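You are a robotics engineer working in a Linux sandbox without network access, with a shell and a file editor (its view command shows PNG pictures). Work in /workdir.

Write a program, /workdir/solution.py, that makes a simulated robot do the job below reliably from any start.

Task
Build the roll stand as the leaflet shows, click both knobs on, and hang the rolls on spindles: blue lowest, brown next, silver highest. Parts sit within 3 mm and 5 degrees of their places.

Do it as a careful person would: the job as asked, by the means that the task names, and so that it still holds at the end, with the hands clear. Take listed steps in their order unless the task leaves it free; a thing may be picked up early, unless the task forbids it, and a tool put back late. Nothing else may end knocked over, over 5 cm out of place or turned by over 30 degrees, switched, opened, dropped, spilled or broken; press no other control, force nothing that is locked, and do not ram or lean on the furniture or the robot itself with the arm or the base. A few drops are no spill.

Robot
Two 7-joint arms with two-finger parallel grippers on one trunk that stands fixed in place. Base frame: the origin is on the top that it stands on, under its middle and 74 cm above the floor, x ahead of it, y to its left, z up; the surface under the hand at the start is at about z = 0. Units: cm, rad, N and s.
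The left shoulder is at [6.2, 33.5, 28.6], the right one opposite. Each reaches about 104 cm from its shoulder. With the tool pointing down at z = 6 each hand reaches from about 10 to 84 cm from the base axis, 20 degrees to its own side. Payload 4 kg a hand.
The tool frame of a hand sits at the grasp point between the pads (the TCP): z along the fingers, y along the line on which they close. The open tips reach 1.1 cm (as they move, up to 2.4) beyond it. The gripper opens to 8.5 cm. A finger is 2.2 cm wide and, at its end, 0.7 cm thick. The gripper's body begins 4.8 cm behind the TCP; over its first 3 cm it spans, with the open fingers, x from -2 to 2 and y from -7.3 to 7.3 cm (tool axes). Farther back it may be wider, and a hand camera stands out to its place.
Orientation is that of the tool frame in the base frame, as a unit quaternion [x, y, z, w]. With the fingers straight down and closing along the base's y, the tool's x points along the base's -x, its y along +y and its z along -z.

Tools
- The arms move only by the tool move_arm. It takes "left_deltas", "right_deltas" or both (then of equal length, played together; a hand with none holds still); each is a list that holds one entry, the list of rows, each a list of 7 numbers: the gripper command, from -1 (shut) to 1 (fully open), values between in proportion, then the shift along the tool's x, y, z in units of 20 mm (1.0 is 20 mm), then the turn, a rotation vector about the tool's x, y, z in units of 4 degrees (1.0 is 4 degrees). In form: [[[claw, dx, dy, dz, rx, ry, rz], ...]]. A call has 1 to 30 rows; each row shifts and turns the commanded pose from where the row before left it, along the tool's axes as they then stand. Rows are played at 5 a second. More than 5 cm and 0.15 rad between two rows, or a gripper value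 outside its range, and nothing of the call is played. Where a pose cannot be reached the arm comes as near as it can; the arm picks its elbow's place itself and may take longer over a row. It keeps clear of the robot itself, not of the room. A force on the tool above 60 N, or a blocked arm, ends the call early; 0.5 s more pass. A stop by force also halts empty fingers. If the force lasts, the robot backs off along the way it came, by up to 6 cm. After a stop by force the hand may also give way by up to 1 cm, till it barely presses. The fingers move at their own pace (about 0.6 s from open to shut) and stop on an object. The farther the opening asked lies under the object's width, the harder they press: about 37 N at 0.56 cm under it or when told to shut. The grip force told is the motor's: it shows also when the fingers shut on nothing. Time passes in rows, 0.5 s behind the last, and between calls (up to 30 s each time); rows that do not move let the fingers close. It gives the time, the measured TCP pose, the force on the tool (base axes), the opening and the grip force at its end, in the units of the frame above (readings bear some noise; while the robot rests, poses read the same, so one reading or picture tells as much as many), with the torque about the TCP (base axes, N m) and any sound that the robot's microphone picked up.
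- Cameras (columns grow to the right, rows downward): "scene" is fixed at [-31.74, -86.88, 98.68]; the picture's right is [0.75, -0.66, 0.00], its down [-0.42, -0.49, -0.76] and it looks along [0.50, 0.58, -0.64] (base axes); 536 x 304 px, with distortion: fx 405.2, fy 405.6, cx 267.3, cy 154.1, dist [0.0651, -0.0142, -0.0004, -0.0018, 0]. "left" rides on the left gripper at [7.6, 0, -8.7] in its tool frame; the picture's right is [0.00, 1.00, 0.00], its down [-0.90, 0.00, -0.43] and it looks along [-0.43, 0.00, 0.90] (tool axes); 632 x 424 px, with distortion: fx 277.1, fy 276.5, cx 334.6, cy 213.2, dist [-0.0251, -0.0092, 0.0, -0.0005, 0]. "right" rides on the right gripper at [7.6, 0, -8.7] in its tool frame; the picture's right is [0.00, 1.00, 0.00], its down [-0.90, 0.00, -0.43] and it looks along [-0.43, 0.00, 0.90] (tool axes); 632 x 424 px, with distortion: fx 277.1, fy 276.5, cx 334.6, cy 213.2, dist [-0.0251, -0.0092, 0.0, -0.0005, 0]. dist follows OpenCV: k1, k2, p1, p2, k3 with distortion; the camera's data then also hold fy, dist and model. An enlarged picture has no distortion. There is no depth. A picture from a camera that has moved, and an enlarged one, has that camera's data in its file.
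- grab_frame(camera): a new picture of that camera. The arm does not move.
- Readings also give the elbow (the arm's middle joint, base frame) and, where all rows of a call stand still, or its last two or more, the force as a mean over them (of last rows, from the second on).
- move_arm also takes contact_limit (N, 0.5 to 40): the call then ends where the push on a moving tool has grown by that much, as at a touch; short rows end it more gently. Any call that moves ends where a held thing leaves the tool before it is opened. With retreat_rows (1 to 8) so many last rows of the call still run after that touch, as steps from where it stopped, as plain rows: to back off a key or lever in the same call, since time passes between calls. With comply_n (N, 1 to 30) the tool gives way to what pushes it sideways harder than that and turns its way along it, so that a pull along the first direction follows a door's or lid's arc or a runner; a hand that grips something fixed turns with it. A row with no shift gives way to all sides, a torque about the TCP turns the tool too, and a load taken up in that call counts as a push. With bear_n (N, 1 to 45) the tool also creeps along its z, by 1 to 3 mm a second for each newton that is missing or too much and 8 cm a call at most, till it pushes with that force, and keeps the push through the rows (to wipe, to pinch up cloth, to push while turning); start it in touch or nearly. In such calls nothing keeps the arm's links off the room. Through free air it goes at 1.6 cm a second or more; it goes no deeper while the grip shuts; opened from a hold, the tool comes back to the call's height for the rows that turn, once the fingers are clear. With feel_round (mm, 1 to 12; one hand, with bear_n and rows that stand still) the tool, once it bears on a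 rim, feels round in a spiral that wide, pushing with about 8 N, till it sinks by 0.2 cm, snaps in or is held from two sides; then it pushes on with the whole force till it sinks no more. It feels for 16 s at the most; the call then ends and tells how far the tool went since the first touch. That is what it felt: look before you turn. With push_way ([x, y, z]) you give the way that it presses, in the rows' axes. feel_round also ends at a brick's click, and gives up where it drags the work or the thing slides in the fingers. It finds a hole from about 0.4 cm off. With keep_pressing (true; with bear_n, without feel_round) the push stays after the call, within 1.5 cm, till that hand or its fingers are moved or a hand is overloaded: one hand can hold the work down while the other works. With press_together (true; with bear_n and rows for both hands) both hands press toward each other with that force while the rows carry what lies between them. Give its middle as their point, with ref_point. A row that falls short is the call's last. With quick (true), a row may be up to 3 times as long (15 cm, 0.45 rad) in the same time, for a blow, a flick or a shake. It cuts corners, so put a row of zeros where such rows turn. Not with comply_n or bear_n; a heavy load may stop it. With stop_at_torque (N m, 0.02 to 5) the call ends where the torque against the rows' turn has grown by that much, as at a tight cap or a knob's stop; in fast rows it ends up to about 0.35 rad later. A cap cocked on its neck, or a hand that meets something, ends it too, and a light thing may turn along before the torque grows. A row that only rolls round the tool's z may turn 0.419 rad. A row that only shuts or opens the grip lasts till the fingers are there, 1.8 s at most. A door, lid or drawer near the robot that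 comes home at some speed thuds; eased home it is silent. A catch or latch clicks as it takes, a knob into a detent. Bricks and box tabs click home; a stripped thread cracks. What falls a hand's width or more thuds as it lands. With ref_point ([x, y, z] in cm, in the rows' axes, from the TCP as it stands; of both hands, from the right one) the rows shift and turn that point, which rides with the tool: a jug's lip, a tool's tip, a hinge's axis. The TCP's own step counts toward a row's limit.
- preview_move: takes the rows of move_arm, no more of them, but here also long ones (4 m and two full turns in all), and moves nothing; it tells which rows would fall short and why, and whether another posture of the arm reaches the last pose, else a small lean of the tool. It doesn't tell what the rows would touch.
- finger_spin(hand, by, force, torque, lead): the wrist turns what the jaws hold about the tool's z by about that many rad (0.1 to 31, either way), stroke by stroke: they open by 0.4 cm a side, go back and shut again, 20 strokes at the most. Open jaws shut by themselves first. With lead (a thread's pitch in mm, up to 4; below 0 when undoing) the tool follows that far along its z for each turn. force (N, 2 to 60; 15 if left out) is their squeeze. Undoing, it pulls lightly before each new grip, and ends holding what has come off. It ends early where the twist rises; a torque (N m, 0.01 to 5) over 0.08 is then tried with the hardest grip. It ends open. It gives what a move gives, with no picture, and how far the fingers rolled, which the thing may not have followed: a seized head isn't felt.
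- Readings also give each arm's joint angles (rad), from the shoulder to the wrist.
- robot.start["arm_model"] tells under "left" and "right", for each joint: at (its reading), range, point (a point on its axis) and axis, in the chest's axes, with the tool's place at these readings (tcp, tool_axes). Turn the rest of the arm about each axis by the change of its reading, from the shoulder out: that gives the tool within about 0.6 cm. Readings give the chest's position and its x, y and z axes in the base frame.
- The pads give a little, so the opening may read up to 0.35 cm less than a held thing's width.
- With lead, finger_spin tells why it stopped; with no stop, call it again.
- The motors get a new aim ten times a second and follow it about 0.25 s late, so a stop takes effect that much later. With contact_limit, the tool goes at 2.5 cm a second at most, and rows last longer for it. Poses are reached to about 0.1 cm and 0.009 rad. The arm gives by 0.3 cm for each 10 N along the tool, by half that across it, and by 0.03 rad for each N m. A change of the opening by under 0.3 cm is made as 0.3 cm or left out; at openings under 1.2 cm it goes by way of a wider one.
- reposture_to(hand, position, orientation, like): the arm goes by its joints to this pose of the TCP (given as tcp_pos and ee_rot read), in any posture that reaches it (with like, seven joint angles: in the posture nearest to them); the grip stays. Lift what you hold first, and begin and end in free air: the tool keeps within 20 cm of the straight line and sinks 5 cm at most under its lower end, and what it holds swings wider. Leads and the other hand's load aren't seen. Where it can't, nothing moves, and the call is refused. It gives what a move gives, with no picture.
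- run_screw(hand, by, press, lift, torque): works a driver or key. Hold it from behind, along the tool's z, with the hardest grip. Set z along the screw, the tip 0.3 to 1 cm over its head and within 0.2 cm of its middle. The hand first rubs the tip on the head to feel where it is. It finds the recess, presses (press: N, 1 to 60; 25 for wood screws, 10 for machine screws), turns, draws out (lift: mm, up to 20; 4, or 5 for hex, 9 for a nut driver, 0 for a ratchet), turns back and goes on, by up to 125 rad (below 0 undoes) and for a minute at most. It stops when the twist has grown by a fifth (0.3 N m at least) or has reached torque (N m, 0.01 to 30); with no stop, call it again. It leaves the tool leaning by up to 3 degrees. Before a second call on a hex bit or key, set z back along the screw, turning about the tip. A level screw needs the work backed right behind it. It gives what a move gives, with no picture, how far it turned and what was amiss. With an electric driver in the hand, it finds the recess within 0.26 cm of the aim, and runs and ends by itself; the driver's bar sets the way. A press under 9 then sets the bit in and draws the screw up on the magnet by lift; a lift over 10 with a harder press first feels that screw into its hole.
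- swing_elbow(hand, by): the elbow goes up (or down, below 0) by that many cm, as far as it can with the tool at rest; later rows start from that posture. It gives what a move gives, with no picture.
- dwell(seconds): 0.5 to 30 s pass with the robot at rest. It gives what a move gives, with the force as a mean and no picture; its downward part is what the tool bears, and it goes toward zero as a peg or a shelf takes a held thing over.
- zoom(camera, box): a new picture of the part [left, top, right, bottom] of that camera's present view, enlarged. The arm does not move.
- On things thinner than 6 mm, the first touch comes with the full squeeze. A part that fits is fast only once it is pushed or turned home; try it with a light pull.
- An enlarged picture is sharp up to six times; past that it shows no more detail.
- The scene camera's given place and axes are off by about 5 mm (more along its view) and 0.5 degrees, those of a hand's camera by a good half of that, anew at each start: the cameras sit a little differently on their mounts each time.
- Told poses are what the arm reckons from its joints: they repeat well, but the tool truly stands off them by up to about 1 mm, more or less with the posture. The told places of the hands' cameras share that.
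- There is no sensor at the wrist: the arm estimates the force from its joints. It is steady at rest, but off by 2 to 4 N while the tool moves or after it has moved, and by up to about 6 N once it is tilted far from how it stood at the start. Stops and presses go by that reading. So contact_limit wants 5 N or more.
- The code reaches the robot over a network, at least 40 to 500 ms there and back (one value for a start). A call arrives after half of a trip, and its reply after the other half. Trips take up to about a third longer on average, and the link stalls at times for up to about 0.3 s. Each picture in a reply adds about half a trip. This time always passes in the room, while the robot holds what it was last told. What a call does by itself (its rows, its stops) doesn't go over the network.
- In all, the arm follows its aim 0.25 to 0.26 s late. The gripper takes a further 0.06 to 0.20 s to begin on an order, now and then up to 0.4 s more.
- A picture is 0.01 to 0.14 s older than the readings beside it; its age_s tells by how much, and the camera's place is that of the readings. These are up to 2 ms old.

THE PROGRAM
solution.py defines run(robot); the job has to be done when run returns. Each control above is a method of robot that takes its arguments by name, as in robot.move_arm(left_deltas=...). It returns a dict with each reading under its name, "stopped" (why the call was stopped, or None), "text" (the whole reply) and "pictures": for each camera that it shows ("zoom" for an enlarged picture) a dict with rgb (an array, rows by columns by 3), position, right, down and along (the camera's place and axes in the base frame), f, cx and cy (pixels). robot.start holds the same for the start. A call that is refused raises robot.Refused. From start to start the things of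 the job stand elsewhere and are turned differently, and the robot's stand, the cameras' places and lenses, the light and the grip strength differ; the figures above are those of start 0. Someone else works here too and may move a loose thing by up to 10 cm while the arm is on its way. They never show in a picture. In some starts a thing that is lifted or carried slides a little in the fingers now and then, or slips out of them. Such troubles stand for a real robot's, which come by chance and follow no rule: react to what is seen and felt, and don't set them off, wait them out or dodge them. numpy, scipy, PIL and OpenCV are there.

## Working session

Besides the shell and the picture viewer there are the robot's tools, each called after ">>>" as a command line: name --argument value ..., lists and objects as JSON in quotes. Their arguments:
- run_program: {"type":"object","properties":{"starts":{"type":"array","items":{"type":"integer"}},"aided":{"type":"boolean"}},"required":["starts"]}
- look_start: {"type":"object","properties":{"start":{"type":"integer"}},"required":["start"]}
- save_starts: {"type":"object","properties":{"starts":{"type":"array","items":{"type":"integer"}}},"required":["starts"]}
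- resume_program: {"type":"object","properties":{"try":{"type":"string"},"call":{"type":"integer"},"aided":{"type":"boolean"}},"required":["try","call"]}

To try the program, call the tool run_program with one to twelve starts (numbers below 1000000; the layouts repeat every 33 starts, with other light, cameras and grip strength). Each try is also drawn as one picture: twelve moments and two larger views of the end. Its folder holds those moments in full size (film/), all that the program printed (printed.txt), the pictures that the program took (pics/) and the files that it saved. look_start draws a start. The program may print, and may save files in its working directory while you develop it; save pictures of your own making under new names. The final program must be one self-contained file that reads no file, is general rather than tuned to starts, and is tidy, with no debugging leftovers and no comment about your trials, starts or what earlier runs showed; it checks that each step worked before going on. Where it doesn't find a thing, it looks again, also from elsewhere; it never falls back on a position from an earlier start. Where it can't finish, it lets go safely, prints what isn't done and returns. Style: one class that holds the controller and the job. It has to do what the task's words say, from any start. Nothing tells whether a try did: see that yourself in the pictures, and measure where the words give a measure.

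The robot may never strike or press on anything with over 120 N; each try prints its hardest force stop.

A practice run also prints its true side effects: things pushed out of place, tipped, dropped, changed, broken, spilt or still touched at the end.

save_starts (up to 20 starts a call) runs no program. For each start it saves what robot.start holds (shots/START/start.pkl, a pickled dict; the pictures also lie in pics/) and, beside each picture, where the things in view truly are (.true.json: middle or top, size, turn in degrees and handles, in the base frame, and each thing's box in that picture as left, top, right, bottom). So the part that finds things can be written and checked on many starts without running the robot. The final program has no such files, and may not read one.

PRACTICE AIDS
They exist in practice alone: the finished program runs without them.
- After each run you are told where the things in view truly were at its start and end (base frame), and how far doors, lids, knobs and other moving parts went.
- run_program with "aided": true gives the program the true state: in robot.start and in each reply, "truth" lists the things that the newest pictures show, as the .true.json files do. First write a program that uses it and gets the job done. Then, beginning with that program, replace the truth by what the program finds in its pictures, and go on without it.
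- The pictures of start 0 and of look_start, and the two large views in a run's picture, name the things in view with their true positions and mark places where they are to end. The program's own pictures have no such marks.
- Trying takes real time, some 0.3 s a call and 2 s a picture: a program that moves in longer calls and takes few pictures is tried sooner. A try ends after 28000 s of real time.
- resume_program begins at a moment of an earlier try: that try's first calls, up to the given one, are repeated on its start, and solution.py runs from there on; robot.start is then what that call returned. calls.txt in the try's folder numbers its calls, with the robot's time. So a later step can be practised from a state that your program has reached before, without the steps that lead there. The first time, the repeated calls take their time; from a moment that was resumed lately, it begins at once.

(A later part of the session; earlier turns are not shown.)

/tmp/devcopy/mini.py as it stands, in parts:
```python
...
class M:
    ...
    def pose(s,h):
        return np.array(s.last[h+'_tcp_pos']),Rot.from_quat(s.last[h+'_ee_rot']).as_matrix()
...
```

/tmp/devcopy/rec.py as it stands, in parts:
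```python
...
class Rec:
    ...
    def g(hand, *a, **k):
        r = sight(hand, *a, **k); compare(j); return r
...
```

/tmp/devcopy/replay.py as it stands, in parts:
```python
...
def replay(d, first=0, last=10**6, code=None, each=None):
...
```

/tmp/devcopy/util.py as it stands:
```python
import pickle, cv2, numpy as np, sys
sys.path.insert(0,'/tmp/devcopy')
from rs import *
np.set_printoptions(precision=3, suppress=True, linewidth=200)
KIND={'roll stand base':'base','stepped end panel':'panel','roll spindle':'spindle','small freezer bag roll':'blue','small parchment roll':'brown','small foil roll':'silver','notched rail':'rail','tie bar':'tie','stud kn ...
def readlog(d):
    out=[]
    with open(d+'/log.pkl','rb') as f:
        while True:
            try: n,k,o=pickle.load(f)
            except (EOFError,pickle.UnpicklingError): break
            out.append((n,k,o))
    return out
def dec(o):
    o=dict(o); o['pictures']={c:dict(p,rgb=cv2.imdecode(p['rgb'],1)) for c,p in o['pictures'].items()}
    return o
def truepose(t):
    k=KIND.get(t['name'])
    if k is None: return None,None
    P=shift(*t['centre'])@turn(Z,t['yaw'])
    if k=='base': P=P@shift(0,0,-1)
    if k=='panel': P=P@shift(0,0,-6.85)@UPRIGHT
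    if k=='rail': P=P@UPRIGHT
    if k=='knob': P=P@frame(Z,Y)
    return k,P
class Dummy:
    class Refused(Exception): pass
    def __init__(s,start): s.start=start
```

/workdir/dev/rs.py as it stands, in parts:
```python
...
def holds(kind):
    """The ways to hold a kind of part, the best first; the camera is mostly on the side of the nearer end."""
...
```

```bash
cd /workdir; ls runs/022_start113 | grep -v ck_; cat /tmp/blind_all.txt; sed -n '/^ examine/,/^# .* silver/p' runs/022_start113/printed.txt | cut -c1-230 | grep -v "^  hand\|^  stand"; echo; sed -n '/^ examine/,/^# .* silver/p' runs/022_start116/printed.txt | cut -c1-230 | grep -v "^  hand\|^  stand"
```

```text
calls.txt
film
film.png
log.pkl
pics
printed.txt
solution.py
4 OK t=397 rep=3 cpu=124 | paL1.7 paL1.7 raR0.4 tiR0.5 knL3.5 knR6.4 siR3.1 spL2.2 brL3.2 spR2.1 blL5.8 spR2.0 | ['54.0 0.3', '14.0 2.5', '14.0 2.5']
30 OK t=405 rep=2 cpu=78 | paL1.6 paL1.1 raR0.4 tiR0.7 knR0.8 knL3.4 siL6.5 spR1.6 brL1.7 spR2.0 blL3.1 spR2.0 | ['63.0 0.3', '35.0 0.3', '20.0 2.5']
7 OK t=441 rep=5 cpu=147 | paL2.0 paL1.5 raR0.7 tiR0.4 knR1.9 knL4.3 siR4.0 spL1.6 brL2.1 spR1.9 blL3.4 spR2.0 | ['45.0 0.3', '35.0 0.3', '20.0 2.5']
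8 OK t=446 rep=3 cpu=123 | paL2.0 paL1.5 raR0.5 tiR0.4 knR1.1 knL0.9 siR4.0 spL1.7 brL1.5 spR1.9 blL3.3 spR2.0 | ['45.0 0.3', '35.0 0.3', '20.0 2.5']
9 OK t=378 rep=0 cpu=143 | paL1.6 paL1.0 raR0.7 tiR0.8 knR2.9 knR6.1 siL3.7 spR1.9 brL1.7 spR2.0 blL3.4 spR1.7 | ['54.0 0.3', '35.0 0.3', '20.0 2.5']
10 OK t=392 rep=4 cpu=120 | paL1.6 paL1.1 raR0.2 tiR0.4 knL0.9 knL1.2 siL3.9 spR1.9 brL1.6 spR1.9 blL3.0 spR1.7 | ['54.0 0.3', '35.0 0.3', '20.0 2.5']
11 OK t=389 rep=0 cpu=108 | paL1.6 paL0.7 raR0.7 tiR0.8 knR0.8 knL0.9 siL6.1 spR1.6 brL1.7 spR1.9 blL3.1 spR2.0 | ['54.0 0.3', '35.0 0.3', '20.0 2.5']
13 OK t=386 rep=3 cpu=173 | paL1.6 paL1.0 raR0.7 tiR0.8 knL0.9 knR3.3 siL5.0 spR1.8 brL1.7 spR2.0 blL3.1 spR2.0 | ['63.0 0.3', '35.0 0.3', '20.0 2.5']
15 OK t=430 rep=2 cpu=130 | paL2.0 paL1.7 raR0.2 tiR1.1 knL0.9 knL0.8 siR3.5 spL2.2 brL1.8 spR1.9 blL3.6 spR2.0 | ['70.0 0.3', '35.0 0.3', '14.0 2.5']
16 OK t=422 rep=4 cpu=106 | paL1.3 paR1.0 paL0.7 raL0.6 tiR0.8 knR0.8 knL0.9 siL4.1 spR1.9 brL1.7 spR1.6 blL3.2 spR1.8 | ['54.0 0.3', '35.0 0.3', '20.0 2.5']
18 OK t=457 rep=2 cpu=118 | paL2.0 paL1.5 raR0.5 tiR0.6 knL1.0 knL3.3 siR3.9 spL2.2 brL1.8 spR1.9 blL5.5 spR1.9 | ['54.0 0.3', '35.0 0.3', '31.0 2.5']
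19 OK t=394 rep=1 cpu=114 | paL1.8 paL1.3 raR0.5 tiR0.5 knL0.8 knR3.2 siR9.1 spL1.9 brL1.8 spR2.0 blL3.0 spR2.0 | ['47.0 0.3', '35.0 0.3', '20.0 2.5']
20 OK t=434 rep=5 cpu=105 | paL2.1 paL1.6 raR0.7 tiR0.9 knR1.0 knL1.5 siR6.1 spL2.1 brL1.9 spR1.6 blL3.2 spR1.9 | ['63.0 0.3', '35.0 0.3', '20.0 2.5']
21 OK t=419 rep=5 cpu=121 | paL2.1 paL1.6 raR0.7 tiL1.1 knL1.0 knL0.9 siL3.6 spR1.7 brL1.8 spR1.7 blL3.2 spR1.7 | ['54.0 0.3', '35.0 0.3', '20.0 2.5']
22 OK t=413 rep=1 cpu=83 | paL1.3 paR0.7 paL0.7 raL0.6 tiR0.7 knR0.8 knL0.9 siL3.2 spR1.6 brL1.6 spR1.9 blL3.0 spR2.0 | ['70.0 0.3', '35.0 0.3', '20.0 2.5']
23 TROUBLE no hand can take the silver t=165 rep=0 cpu=59 | paL1.7 paL1.1 raR0.7 tiR0.8 knL0.8 knL1.2 | []
24 OK t=386 rep=3 cpu=137 | paL1.6 paL1.0 raR0.8 tiR0.8 knL3.6 knL4.6 siL3.6 spR1.6 brL1.7 spR1.6 blL3.1 spR1.7 | ['70.0 0.3', '35.0 0.3', '20.0 2.5']
25 OK t=387 rep=1 cpu=148 | paL1.6 paL1.1 raR0.7 tiR0.8 knR2.9 knL4.3 siL3.7 spR2.3 brL1.8 spR2.0 blL3.2 spR2.0 | ['70.0 0.3', '35.0 0.3', '20.0 2.5']
27 OK t=381 rep=2 cpu=134 | paL1.7 paL1.0 raR0.7 tiR0.8 knL3.5 knL4.1 siL2.8 spR1.7 brL1.7 spR2.0 blL3.1 spR1.8 | ['70.0 0.3', '35.0 0.3', '20.0 2.5']
29 OK t=385 rep=2 cpu=95 | paL1.9 paL1.2 raR0.4 tiR0.4 knR1.0 knL3.1 siL3.0 spR1.9 brL1.6 spR1.9 blL3.0 spR2.0 | ['54.0 0.3', '35.0 0.3', '20.0 2.5']
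31 OK t=403 rep=5 cpu=107 | paL1.9 paL1.0 raR0.4 tiR0.8 knR0.8 knL0.9 siL4.3 spR1.9 brL1.8 spR1.9 blL3.1 spR2.0 | ['35.0 0.3', '27.0 0.3', '20.0 2.5']
32 OK t=387 rep=2 cpu=135 | paL1.7 paL1.0 raR0.7 tiR0.8 knR3.0 knL4.0 siL4.0 spR2.0 brL1.7 spR1.7 blL3.4 spR2.0 | ['54.0 0.3', '35.0 0.3', '20.0 2.5']
 examine silver 2 [0.4] [12.41 54.23  2.38] [-0.45  0.89 -0.06]
 examine blue 2 [0.73] [28.97 55.05  3.86] [0.15 0.99 0.  ]
 examine brown 2 [0.73] [36.18 53.91  3.96] [ 0.15  0.99 -0.  ]
 examine knob 1 2 [0.53 0.31 0.33 0.28 0.23 0.19 0.26 0.31 0.31 0.34 0.32 0.3  0.31 0.29] [ 23.43 -11.27   1.89] [0.   0.01 1.  ]
  bore 0.96 1.10  bore 0.96 1.05 examine knob 2 2 [0.27 0.3  0.46 0.46 0.24 0.26 0.24 0.29 0.56 0.56 0.19 0.35 0.25 0.25] [ 18.87 -17.98   0.87] [-0.99 -0.11 -0.01]
  bore 0.29 0.92  bore 0.02 0.99# 39
knob left 11.1 95.8
 pick knob 2 left [ 0.08 -0.14 -0.08 -0.   -0.28 -0.71] 0.43 12
  bore 0.92 0.84  hand [-0.    0.07 -0.12  1.13  0.  ] 0.31 [ 0.11 -0.01  0.09 -0.05  0.18] 0.58
 examine knob 2 2 [0.42 0.27 0.27 0.26 0.26 0.25 0.25 0.22 0.22 0.27 0.23 0.26 0.29 0.29] [36.54 19.79  2.89] [-0.  0.  1.]
  bore 0.96 1.15  bore 0.95 1.11facing [1.6 1.1 1.2 0.5 1.3 1.  3.2 1.8 3.2] [2.2 1.8 0.5 0.7 1.  0.9 3.5 1.8 3.2]
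# 67 panel
panel left 1.58 158.2
 pick panel 2 left [ 0.18 -0.08  0.03  0.16 -0.05  0.09] 0.49 62
  lower 0.1 [-0.7, -0.8, 1.5] True
  misfit 0.13
  confirm panel 2 0.32 0.12 [-0.07 -0.05  0.04 -0.11  0.19 -0.27]
# 88 panel
panel left 1.04 221.1
 pick panel 1 left [ 0.23 -0.05  0.01  0.22 -0.04 -0.07] 0.5 63
  lower 1.06 [-0.2, 0.4, 1.9] True
  feel [-0.12  0.05 -0.07  0.18  1.16  0.36]
  misfit 0.14
  confirm panel 1 0.36 0.12 [-0.09  0.02 -0.04  0.11 -0.1  -0.15]
# 113 rail
rail left 1.26 260.4
 pick rail left [ 0.18  0.05 -0.08  0.06  0.05  0.  ] 0.67 53
  lower 0.02 [-1.4, -0.1, 8.7] False
  misfit 0.23
  confirm rail 0.76 0.4 [ 0.03 -0.34  0.05 -0.2   0.12  0.19]
# 137 tie
tie right 0.47 300.9
 pick tie right [ 0.07 -0.03  0.06  0.02 -0.04  0.02] 0.72 67
  lower -0.04 [-0.4, -1.5, 2.9] True
  misfit 0.16
  confirm tie 0.65 0.15 [ 0.03  0.05 -0.11 -0.08  0.11  0.  ]
# 160 knob
knob left 0.85 339.3
 pick knob 2 left [ 0.14 -0.01  0.06 -0.12 -0.03 -0.  ] 0.37 13
  bore 0.83 1.21  hand [-0.07  0.08 -0.   -2.21 -0.  ] 0.34 [ 0.09  0.03  0.09 -0.18 -0.01] 0.27
  ([0.01 0.02] 1.16)  ([-0.08 -0.12] 0.10)  push 0.05511627809438835 [-1.1, 0.4, 22.3] snap
  confirm knob 2 0.49 0.23 [ 0.2   0.07  0.09  0.18 -0.02  0.14]
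# 190 knob
knob right 0.93 386.7
 pick knob 1 right [-0.01  0.01  0.02 -0.29  0.03 -0.  ] 0.51 13
  bore 0.83 0.66  hand [-0.08  0.02  0.09 -0.76  0.  ] 0.29 [-0.07 -0.09 -0.06 -0.04  0.11] 0.53
  ([0.05 0.01] 1.10)  ([-0.15  0.  ] 1.10)  ([-0.02 -0.17] 0.98)  ([ 0.1  -0.15] 0.06)  push 0.07550995323905596 [-1.8, -5.6, 23.4] snap
  confirm knob 1 0.46 0.28 [ 0.27  0.03  0.09  0.18 -0.34 -0.42]
# 230 silver

 examine silver 2 [0.42] [14.5  49.84  1.82] [-0.42  0.91  0.  ]
 examine blue 2 [0.69] [32.   55.01  3.88] [0. 1. 0.]
 examine brown 2 [0.7] [39.27 55.02  3.88] [ 0.  1. -0.]
 examine knob 1 2 [0.44 0.46 0.27 0.31 0.24 0.25 0.28 0.29 0.26 0.31 0.27 0.29 0.29 0.23] [16.62  0.98  0.96] [ 0.    0.01 -1.  ]
  bore -0.95 0.28  bore -0.94 0.26 examine knob 2 2 [0.43 0.25 0.22 0.3  0.19 0.22 0.26 0.17 0.25 0.3  0.26 0.24 0.28 0.25] [10.55  1.88  1.01] [ 0. -0.  1.]
  bore 0.95 0.84  bore 0.95 1.25# 47
knob left 10.91 111.5
 pick knob 1 left [-0.02  0.01 -0.04 -0.11  0.02 -0.  ] 0.37 15
  bore -0.98 0.21  hand [-0.18  0.02  0.27  0.22  0.04] 0.25 [-0.03  0.   -0.   -0.06 -0.06] 0.65
 examine knob 1 2 [0.25 0.22 0.22 0.16 0.42 0.35 0.24 0.27 0.19 0.26 0.38 0.23 0.19 0.24] [35.59 21.75  2.9 ] [ 0.49  0.87 -0.03]
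  bore 0.24 0.87  bore 0.17 0.90knob left 10.77 171.3
 pick knob 1 left [-0.01 -0.01 -0.08  0.   -0.38  0.2 ] 0.31 12
  bore 0.92 0.97  hand [-0.03  0.03 -0.18  1.13  0.01] 0.28 [ 0.03  0.03  0.07 -0.01  0.06] 0.59
 examine knob 1 2 [0.46 0.28 0.25 0.23 0.23 0.22 0.27 0.27 0.25 0.29 0.27 0.27 0.29 0.25] [35.81 21.99  2.99] [0.   0.01 1.  ]
  bore 0.95 1.15  bore 0.96 1.17facing [1.6 1.1 0.2 0.3 0.9 3.3 3.3 1.6 3. ] [1.8 1.3 0.8 0.3 0.8 3.3 6.  2.2 4.4]
# 100 panel
panel left 1.55 222.0
 pick panel 1 left [ 0.03 -0.01  0.   -0.13  0.02 -0.17] 0.4 78
  lower 1.33 [1.6, -0.6, 2.0] True
  feel [ 0.   -0.16 -0.78 -0.75 -0.6   1.04]
  misfit 1.05
Trouble: the panel 1 does not go in.
stand 0.57 [ 0.   -0.02  0.02  0.05  0.17 -0.02]
  lower 0.74 [-0.1, -1.1, -0.2] True
  feel [-0.56 -0.14  0.18 -0.7  -0.45  0.52]
  misfit 0.23
  confirm panel 1 0.39 0.13 [ 0.09  0.01  0.01 -0.02 -0.   -0.14]
# 154 panel
panel left 1.18 348.1
 pick panel 2 left [ 0.01  0.11  0.06 -0.04  0.06  0.02] 0.47 76
  lower 1.05 [0.0, -0.9, 0.9] True
  feel [-0.12  0.11 -0.07 -0.41  3.44 -0.37]
  misfit 0.17
  confirm panel 2 0.43 0.11 [-0.01 -0.03 -0.05 -0.26 -0.1   0.12]
# 176 rail
rail right 0.88 379.8
 pick rail right [ 0.02 -0.09  0.09  0.15  0.03 -0.25] 0.63 56
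  lower 0.01 [-0.7, 1.0, 2.9] True
  misfit 0.2
  confirm rail 0.49 0.13 [ 0.05 -0.05 -0.06 -0.09  0.06 -0.18]
# 202 tie
tie right 0.42 416.3
 pick tie right [ 0.06  0.02  0.08  0.    0.2  -0.07] 0.66 67
  lower 1.51 [1.0, -2.2, 3.5] True
  feel [-0.14  0.05  0.04 -0.11 -2.62  0.11]
  misfit 0.2
  confirm tie 0.61 0.13 [-0.04 -0.02 -0.09 -0.11  0.11  0.09]
# 226 knob
knob left 0.85 447.5
 pick knob 1 left [ 0.09  0.09  0.08 -0.13  0.11 -0.  ] 0.38 13
  bore 0.83 1.74  hand [-0.06  0.04  0.01 -1.18 -0.  ] 0.34 [ 0.17 -0.03 -0.09 -0.03  0.09] 0.14
  ([-0.01 -0.05] 1.06)  ([-0.02  0.06] 1.12)  ([ 0.12 -0.1 ] 1.11)  ([-0.06 -0.13] 0.99)  ([-0.21 -0.11] 0.06)  push 0.3383932236927336 [-3.3, 0.7, 21.3] snap
  confirm knob 1 0.46 0.3 [ 0.28 -0.08  0.07  0.16 -0.37  0.04]
# 264 knob
knob left 3.21 496.5
 pick knob 2 left [ 0.04 -0.15 -0.14 -0.28 -0.1   0.  ] 0.47 12
  bore 0.66 1.86  hand [-0.1   0.01  0.13 -1.15  0.  ] 0.43 [-0.06  0.    0.06  0.26  0.06] 0.38
  ([-0.01 -0.02] 1.03)  ([0.08 0.09] 1.03)  ([-0.06  0.12] 0.99)  ([-0.16  0.01] 1.04)  ([ 0.13 -0.12] 1.00)  ([-0.05 -0.25] 1.02)  ([ 0.28 -0.  ] 1.00)  ([-0.07  0.32] 1.04)  ([0.17 0.19] 1.01)  ([-0.2  -0.18] 1.02)  ([ 0.22 -0.2
  confirm knob 2 0.41 0.13 [ 0.13  0.02 -0.03  0.16 -0.31  0.1 ]
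# 329 silver
```

```bash
cd /workdir; sed -n '/^# 264/,/^# .* silver/p' runs/022_start116/printed.txt; sed -n '/^# 100/,/^# 176/p' runs/022_start116/printed.txt; grep -A3 -B3 "hang 54\|hang 70" runs/022_start11*/printed.txt | cut -c1-200; cat dev/calls.py
```

```text
# 264 knob
knob left 3.21 496.5
 pick knob 2 left [ 0.04 -0.15 -0.14 -0.28 -0.1   0.  ] 0.47 12
  hand [ 0.03  0.02 -0.05 -1.42  0.01] 0.45
  bore 0.66 1.86  hand [-0.1   0.01  0.13 -1.15  0.  ] 0.43 [-0.06  0.    0.06  0.26  0.06] 0.38
  stand 0.40
  hand [-0.1   0.01  0.13 -1.11  0.  ] 0.37 [ 0.06 -0.    0.04  0.13  0.15] 0.41
  stand 0.42
  ([-0.01 -0.02] 1.03)  ([0.08 0.09] 1.03)  ([-0.06  0.12] 0.99)  ([-0.16  0.01] 1.04)  ([ 0.13 -0.12] 1.00)  ([-0.05 -0.25] 1.02)  ([ 0.28 -0.  ] 1.00)  ([-0.07  0.32] 1.04)  ([0.17 0.19] 1.01)  ([-0.2  -0.18] 1.02)  ([ 0.22 -0.22] 0.99)  ([-0.27  0.19] 1.01)  ([ 0.05 -0.32] 1.01)  ([-0.38 -0.04] -0.04)  push 0.4322748772290552 [-0.9, -0.3, 22.1] snap
  confirm knob 2 0.41 0.13 [ 0.13  0.02 -0.03  0.16 -0.31  0.1 ]
# 329 silver
# 100 panel
panel left 1.55 222.0
 pick panel 1 left [ 0.03 -0.01  0.   -0.13  0.02 -0.17] 0.4 78
  hand [-0.01  0.04  0.51  0.46  0.06] 0.48
  hand [-0.06  0.06  0.53 -0.91  0.13] 0.31 [-0.   -0.1   0.02 -0.02 -0.08] 0.47
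  stand 0.47
  hand [-0.05  0.06  0.5  -0.53  0.16] 0.35 [ 0.    0.03  0.05 -0.04 -0.04] 0.50
  stand 0.49
  lower 1.33 [1.6, -0.6, 2.0] True
  feel [ 0.   -0.16 -0.78 -0.75 -0.6   1.04]
  hand [-0.04  0.05  0.34 -0.7  -0.18] 0.35 [ 0.07 -0.07  0.03 -0.02 -0.2 ] 0.53
  misfit 1.05
Trouble: the panel 1 does not go in.
stand 0.57 [ 0.   -0.02  0.02  0.05  0.17 -0.02]
  hand [ 0.25  0.07  0.25 -3.45 -0.1 ] 0.30 [ 0.    0.04  0.01 -0.02 -0.02] 0.51
  stand 0.50
  hand [-0.05  0.06  0.26 -3.41  0.17] 0.32 [ 0.02 -0.04  0.02 -0.08  0.09] 0.54
  stand 0.53
  hand [-0.14  0.05  0.21 -2.44  0.43] 0.30 [-0.06  0.05  0.06  0.01  0.06] 0.55
  stand 0.50
  lower 0.74 [-0.1, -1.1, -0.2] True
  feel [-0.56 -0.14  0.18 -0.7  -0.45  0.52]
  hand [ 0.39  0.04 -0.11 -1.74  0.05] 0.45 [ 0.03 -0.03  0.08  0.02 -0.13] 0.51
  misfit 0.23
  confirm panel 1 0.39 0.13 [ 0.09  0.01  0.01 -0.02 -0.   -0.14]
# 154 panel
panel left 1.18 348.1
 pick panel 2 left [ 0.01  0.11  0.06 -0.04  0.06  0.02] 0.47 76
  hand [-0.02  0.04 -0.01  0.   -0.07] 0.53
  hand [ 0.01  0.04 -0.03 -0.23 -0.07] 0.42 [ 0.03  0.05  0.01 -0.11 -0.09] 0.57
  stand 0.49
  hand [ 0.01  0.05 -0.04 -0.29 -0.15] 0.46 [-0.02 -0.03  0.03 -0.12 -0.05] 0.50
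  stand 0.46
  lower 1.05 [0.0, -0.9, 0.9] True
  feel [-0.12  0.11 -0.07 -0.41  3.44 -0.37]
  hand [ 0.06  0.04 -0.07 -3.7  -0.05] 0.45 [-0.04  0.02  0.03 -0.06  0.06] 0.53
  misfit 0.17
  confirm panel 2 0.43 0.11 [-0.01 -0.03 -0.05 -0.26 -0.1   0.12]
# 176 rail
runs/022_start116/printed.txt-  begun 0.55 0.57 None
runs/022_start116/printed.txt-  hand [ 0.    0.01  0.03  0.39 -0.04] 0.52 [-0.15 -0.01  0.19 -0.09 -0.08] 0.14
runs/022_start116/printed.txt-  thread [-0.23  0.01 -0.2   0.   -0.08  0.03] [1.3, -5.1, -0.9]
runs/022_start116/printed.txt:  hang 54.0 0.3 660.8
runs/022_start116/printed.txt-  hand [ 0.04 -0.05  0.15  0.19  0.3 ] 0.41 [ 0.05  0.   -0.02  0.02  0.05] 0.38
runs/022_start116/printed.txt-  stand 0.36
runs/022_start116/printed.txt-  hand [-0.   -0.03  0.08 -0.61  0.19] 0.31 [ 0.03  0.02 -0.05 -0.02  0.08] 0.42
from util import *
d=sys.argv[1]; a,b=int(sys.argv[2]),int(sys.argv[3])
L=readlog('/workdir/runs/'+d)
for i,(n,k,o) in list(enumerate(L))[a:b]:
    if isinstance(o,str): print(i,n,'REFUSED',o[:200]); continue
    if n=='grab_frame': print(i,'pic',k['camera']); continue
    h='left' if 'left_deltas' in k or k.get('hand')=='left' else 'right'
    rows=np.array(k[h+'_deltas'][0]) if n=='move_arm' else np.zeros((0,7))
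    opt={x:y for x,y in k.items() if 'deltas' not in x and n=='move_arm'}
    print(i,n[:4],h[0],len(rows),'g%.2f'%((rows[-1,0]+1)*4.25) if len(rows) else '',(rows[:,1:4].sum(0)*2).round(2),opt or '','t',o['t'],o[h+'_tcp_pos'],'F',o[h+'_force'],'w',o[h+'_grip_width'],o[h+'_grasp_force'],(o['stopped'] or '')[:70],o.get('heard',''))
```

View /workdir/runs/022_start116/film.png

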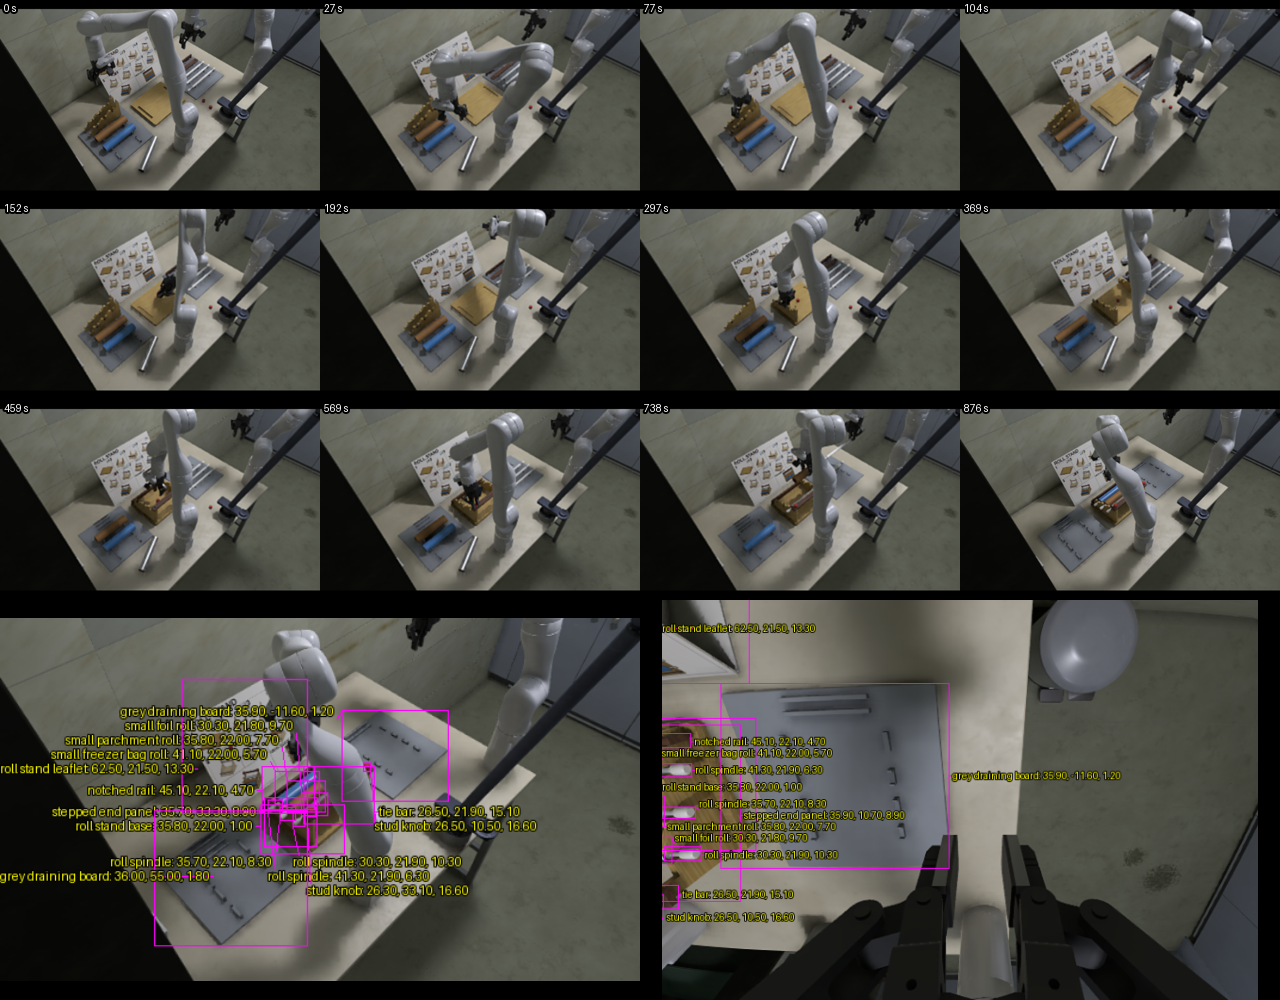

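```bash
cd /workdir/dev; cat > t_est.py <<'EOF'
from replay import *
d,a,b=sys.argv[1],int(sys.argv[2]),int(sys.argv[3])
def each(g,j,v,n):
    B=j.parts['base'].pose; T=j.tool[v.hand]
    s=f"{n} {v.hand} base {B[:3,3].round(2)} {g['heading'](B[:3,0]):.2f} studs {[g['moved'](B,p[:3,3])[:2].round(2).tolist() for p in g['PLACES']['knob']]} toolz {T[:3,2].round(2)} toolx {T[:3,0].round(2)}"
    for p in j.holds[v.hand]: s+=f" | {p.name} {p.pose[:3,3].round(2)} grip {p.grip[:3,3].round(2)} ax {p.grip[:3,0].round(2)}"
    sys.stderr.write(s+'\n')
with contextlib.redirect_stdout(io.StringIO()): replay(d,a,b,None,each)
EOF
python3 t_est.py 022_start116 226 330; python3 calls.py 022_start116 268 282 | cut -c1-200;  python3 calls.py 022_start116 318 329 | cut -c1-200
```

```text
268 pic left
269 move l 2 g4.10 [0.03 0.01 2.02]  t 507.0 [12.22, 1.92, 7.95] F [0.4, -0.9, 1.2] w 4.11 0.0  
270 move l 10 g4.10 [-0.01  0.07  4.93] {'contact_limit': 10} t 509.6 [10.96, 1.77, 3.2] F [0.4, -1.4, -0.8] w 4.11 0.1  
271 move l 1 g0.00 [0. 0. 0.]  t 510.9 [11.0, 1.73, 3.35] F [-0.2, -2.4, 2.7] w 2.07 35.6  
272 move l 3 g0.00 [-0.54  0.01 -1.93]  t 512.0 [10.89, 1.75, 5.24] F [2.3, -1.3, -0.3] w 2.07 35.8  
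273 move l 3 g0.00 [-1.34  0.03 -4.82]  t 513.3 [10.94, 1.78, 10.29] F [0.3, -1.1, -0.6] w 2.07 36.1  
274 pic left
275 move l 7 g0.00 [ -4.37   0.07 -15.42]  t 515.6 [10.77, 1.82, 26.31] F [0.7, -1.0, 0.6] w 2.07 35.6  
276 move l 13 g0.00 [ 16.52 -31.38  -0.69]  t 518.9 [27.01, 33.19, 23.42] F [1.1, -0.5, -0.4] w 2.07 35.9  
277 pic left
278 move l 2 g0.00 [0.62 0.04 2.48]  t 520.2 [26.96, 33.19, 20.81] F [0.1, -1.3, 0.5] w 2.07 35.9  
279 move l 1 g0.00 [ 0.05  0.04 -0.07]  t 521.2 [27.09, 33.07, 20.87] F [-0.3, -1.3, 0.4] w 2.07 35.9  
280 move l 1 g0.00 [-0.06 -0.09  0.02]  t 522.0 [27.02, 33.15, 20.9] F [0.6, -1.3, -0.3] w 2.07 36.0  
281 pic left
318 move l 1 g0.00 [-0.01 -0.03 -0.  ]  t 561.1 [26.74, 33.33, 20.63] F [1.4, -2.0, -1.7] w 2.07 36.6  
319 move l 7 g0.00 [ 0.38 -0.04  1.52] {'contact_limit': 6} t 562.7 [26.73, 33.38, 20.07] F [0.5, -0.6, -0.5] w 2.07 36.0 stopped in row 5 (left hand): the force on the tool changed by as much 
320 move l 1 g0.00 [ 0.23  0.55 -0.67]  t 563.5 [27.05, 32.82, 20.7] F [1.5, -0.5, 1.0] w 2.07 35.8  
321 move l 7 g0.00 [ 0.47 -0.01  1.57] {'contact_limit': 6} t 565.1 [27.05, 32.87, 20.07] F [1.5, -1.4, 1.1] w 2.07 35.9 stopped in row 5 (left hand): the force on the tool changed by as much 
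322 move l 1 g0.00 [-0.57 -0.3  -0.47]  t 565.9 [26.66, 33.12, 20.65] F [0.5, -0.9, -0.2] w 2.07 36.4  
323 move l 1 g0.00 [-0.05 -0.04 -0.  ]  t 566.7 [26.59, 33.18, 20.7] F [1.6, -2.1, 1.0] w 2.07 35.9  
324 move l 7 g0.00 [0.42 0.02 1.58] {'contact_limit': 6} t 568.7 [26.62, 33.15, 19.02] F [0.1, -0.8, 0.9] w 2.07 35.8  
325 move l 5 g0.00 [0.29 0.   1.12] {'contact_limit': 30} t 570.3 [26.69, 33.17, 18.6] F [-0.9, -0.3, 22.1] w 2.07 35.3  snap
326 move l 1 g2.70 [0. 0. 0.]  t 571.8 [26.68, 33.17, 18.6] F [0.9, 1.4, 0.0] w 2.66 0.1  
327 move l 3 g2.70 [ 0.   0.  -2.5]  t 573.0 [27.24, 33.24, 20.27] F [1.1, -1.2, 0.5] w 2.66 0.1  
328 move l 2 g2.70 [-0.12  0.06 -5.24]  t 574.0 [28.45, 33.13, 25.4] F [1.7, -1.7, -0.2] w 2.66 0.1  226 right base [35.89 21.83  0.  ] 90.69 studs [[26.73, 10.42], [26.45, 33.02]] toolz [-0.    0.11 -0.99] toolx [ 0.01 -0.99 -0.11]
230 left base [35.89 21.83  0.  ] 90.69 studs [[26.73, 10.42], [26.45, 33.02]] toolz [ 0. -0. -1.] toolx [ 0.  1. -0.]
236 left base [35.89 21.83  0.  ] 90.69 studs [[26.73, 10.42], [26.45, 33.02]] toolz [-0.   -0.02 -1.  ] toolx [ 0.    1.   -0.02] | knob 1 [35.92 22.03 10.22] grip [0.05 0.02 2.11] ax [ 0.03  0.   -1.  ]
239 left base [35.92 22.01  0.  ] 90.79 studs [[26.78, 10.58], [26.47, 33.18]] toolz [-0.    0.02 -1.  ] toolx [-0.02  1.    0.02] | knob 1 [26.75 10.31 20.95] grip [-0.04  0.04  2.25] ax [ 0.02  0.   -1.  ]
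241 left base [35.93 21.96  0.  ] 90.81 studs [[26.8, 10.53], [26.47, 33.13]] toolz [ 0.    0.02 -1.  ] toolx [-0.01  1.    0.02] | knob 1 [26.79 10.56 18.39] grip [-0.02  0.03  2.24] ax [ 0.01  0.   -1.  ]
264 left base [35.88 22.02  0.  ] 90.65 studs [[26.71, 10.62], [26.45, 33.22]] toolz [ 0.    0.01 -1.  ] toolx [-0.02  1.    0.01]
268 left base [35.88 22.02  0.  ] 90.65 studs [[26.71, 10.62], [26.45, 33.22]] toolz [-0.26 -0.   -0.97] toolx [ 0.97  0.   -0.26]
274 left base [35.88 22.02  0.  ] 90.65 studs [[26.71, 10.62], [26.45, 33.22]] toolz [-0.27 -0.01 -0.96] toolx [ 0.96 -0.   -0.27] | knob 2 [10.46  1.74  8.04] grip [0.14 0.02 2.3 ] ax [-0.24 -0.   -0.97]
277 left base [35.88 21.96  0.  ] 90.71 studs [[26.72, 10.54], [26.44, 33.14]] toolz [-0.23 -0.   -0.97] toolx [ 0.97  0.01 -0.23] | knob 2 [26.45 33.18 21.  ] grip [0.02 0.01 2.48] ax [-0.25 -0.   -0.97]
281 left base [35.88 22.02  0.  ] 90.86 studs [[26.76, 10.58], [26.41, 33.17]] toolz [-0.25 -0.   -0.97] toolx [ 0.97  0.01 -0.25] | knob 2 [26.43 33.13 18.49] grip [0.02 0.01 2.48] ax [-0.25 -0.   -0.97]
329 left base [35.87 21.93  0.  ] 90.70 studs [[26.71, 10.52], [26.44, 33.12]] toolz [-0.25 -0.   -0.97] toolx [ 0.97  0.02 -0.25]
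```

```bash
cd /workdir/dev; python3 calls.py 022_start116 104 140 | cut -c1-170; python3 replay.py 022_start116 100 150 > /dev/null; ls /tmp/ov | grep "022_start116_1[0-4][0-9]"; cat crop.py
```

```text
104 pic left
105 move l 2 g3.00 [-0.    0.02  1.92]  t 259.7 [44.51, 52.55, 16.07] F [1.3, -1.7, 0.5] w 3.03 0.1  
106 move l 11 g3.00 [ 0.06 -0.    5.1 ] {'contact_limit': 10} t 262.5 [44.53, 52.65, 10.9] F [0.0, -1.0, 0.6] w 3.03 0.1  
107 move l 1 g0.00 [0. 0. 0.]  t 263.7 [44.54, 52.65, 10.93] F [0.2, -0.8, 1.2] w 1.18 36.1  
108 move l 3 g0.00 [-0.  0. -2.]  t 264.9 [44.53, 52.69, 12.98] F [-1.6, -1.7, -2.8] w 1.18 35.6  
109 move l 3 g0.00 [-0.01  0.01 -5.  ]  t 266.1 [44.53, 52.63, 17.98] F [0.9, -0.5, -2.4] w 1.18 36.3  
110 pic left
111 move l 5 g0.00 [  0.02   0.06 -10.05]  t 268.4 [44.59, 52.73, 28.04] F [0.5, -1.1, -2.0] w 1.18 35.6  
112 move l 12 g0.00 [-17.4    1.23  -1.89]  t 271.4 [37.1, 36.78, 29.97] F [0.8, -2.0, -0.7] w 1.18 35.9  
113 move l 7 g0.00 [-4.63  2.75 14.58]  t 273.4 [33.11, 33.21, 15.4] F [0.6, -0.3, -0.4] w 1.18 35.6  
114 pic left
115 move l 2 g0.00 [ 0.16 -0.01  2.34]  t 274.7 [33.19, 33.22, 13.13] F [-0.5, 0.0, 0.4] w 1.18 36.3  
116 move l 1 g0.00 [0.07 0.   0.07]  t 275.5 [33.19, 33.22, 13.13] F [-3.4, 0.2, 3.1] w 1.18 36.2  
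117 move l 1 g0.00 [0.07 0.   0.07]  t 276.3 [33.16, 33.24, 13.1] F [-5.3, -0.4, 5.0] w 1.18 35.2  
118 pic left
119 move l 1 g0.00 [0.08 0.02 0.07]  t 277.4 [33.18, 33.22, 13.11] F [-7.2, -1.7, 10.6] w 1.18 36.1  
120 move l 1 g0.00 [ 0.06 -0.    0.08]  t 278.2 [33.17, 33.23, 13.09] F [-7.9, -0.8, 11.3] w 1.18 36.1  
121 move l 1 g0.00 [0.07 0.01 0.06]  t 279.0 [33.17, 33.21, 13.08] F [-9.5, -1.5, 11.4] w 1.18 35.6  
122 move l 9 g0.00 [ 0.06 -0.01  2.05] {'contact_limit': 8} t 280.2 [33.15, 33.23, 12.76] F [1.6, -0.6, 2.0] w 1.18 35.5 stopped in row 3 (left hand): the force on the to
123 move l 3 g0.00 [0. 0. 0.] {'bear_n': 12, 'push_way': [-0.002019793981013937, 0.0019797980605978194, 0.9999960004079586], 'feel_round': 3} t 297.4 [33.23, 33.39, 12.21
124 pic left
125 move l 14 g0.00 [-0.03  0.1  -7.  ] {'contact_limit': 25} t 301.1 [33.24, 33.36, 18.95] F [0.1, -2.2, -3.2] w 1.18 36.2  
126 move l 6 g0.00 [  1.76  -7.3  -11.12]  t 303.3 [33.76, 40.86, 29.99] F [1.0, -3.0, -0.9] w 1.18 35.9  
127 move l 12 g0.00 [  9.42 -21.53  -0.18]  t 306.3 [21.93, 60.66, 29.98] F [0.6, -0.7, -1.8] w 1.18 35.7  
128 move r 22 g8.50 [ 51.53 -35.66  -4.  ]  t 311.4 [32.93, 27.12, 30.45] F [-0.5, -1.6, 1.7] w 8.51 0.0  
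129 pic right
130 move r 15 g8.50 [-0.26  7.35 -0.07]  t 315.2 [40.98, 24.87, 30.45] F [-1.1, -0.4, -0.1] w 8.51 0.0  
131 pic right
132 move r 20 g8.50 [28.29 54.98  2.07]  t 321.6 [54.53, -31.0, 29.85] F [0.6, 1.0, 0.2] w 8.51 0.0  
133 move r 7 g8.50 [ 9.72 13.78 -0.11]  t 323.6 [43.94, -43.99, 29.95] F [0.7, -3.1, 0.0] w 8.51 0.0  
134 move l 15 g0.00 [-13.91  27.52   6.81]  t 327.4 [33.38, 33.33, 23.1] F [2.2, -0.6, -1.7] w 1.18 35.9  
135 move l 5 g0.00 [-0.11  0.03  7.83]  t 329.0 [33.31, 33.26, 15.26] F [0.1, -0.1, -1.2] w 1.18 35.8  
136 pic left
137 move l 2 g0.00 [-0.41 -0.07  2.49]  t 330.4 [33.24, 33.27, 13.22] F [2.7, -0.6, 8.0] w 1.18 35.8  
138 move l 1 g0.00 [-0.32 -0.04  0.44]  t 331.2 [33.37, 33.35, 13.15] F [5.6, -1.5, 18.7] w 1.18 35.7  
139 move l 1 g0.00 [-0.45  0.03  0.36]  t 332.0 [33.32, 33.35, 13.14] F [11.2, -1.9, 22.0] w 1.18 35.5  
022_start116_100.png
022_start116_104.png
022_start116_110.png
022_start116_114.png
022_start116_118.png
022_start116_124.png
022_start116_129.png
022_start116_131.png
022_start116_136.png
022_start116_140.png
022_start116_144.png
import sys,cv2,numpy as np
d,box,cols,sc=sys.argv[1],[int(a) for a in sys.argv[2].split(',')],int(sys.argv[3]),float(sys.argv[4])
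ims=[]
for n in sys.argv[5:]:
    im=cv2.imread(f'/tmp/ov/{d}_{n}.png')[2*box[1]:2*box[3],2*box[0]:2*box[2]]; im=cv2.resize(im,None,fx=sc/2,fy=sc/2,interpolation=cv2.INTER_AREA if sc<2 else cv2.INTER_CUBIC); cv2.putText(im,n,(4,16),0,.55,(0,255,255),2); ims.append(im)
while len(ims)%cols: ims.append(0*ims[0])
cv2.imwrite('/workdir/pics/m.png',np.vstack([np.hstack(ims[k:k+cols]) for k in range(0,len(ims),cols)]))
```

```bash
cd /workdir/dev; python3 crop.py 022_start116 234,0,434,330 6 1.35 110 114 118 124 136 140
```

```text
(no output)
```

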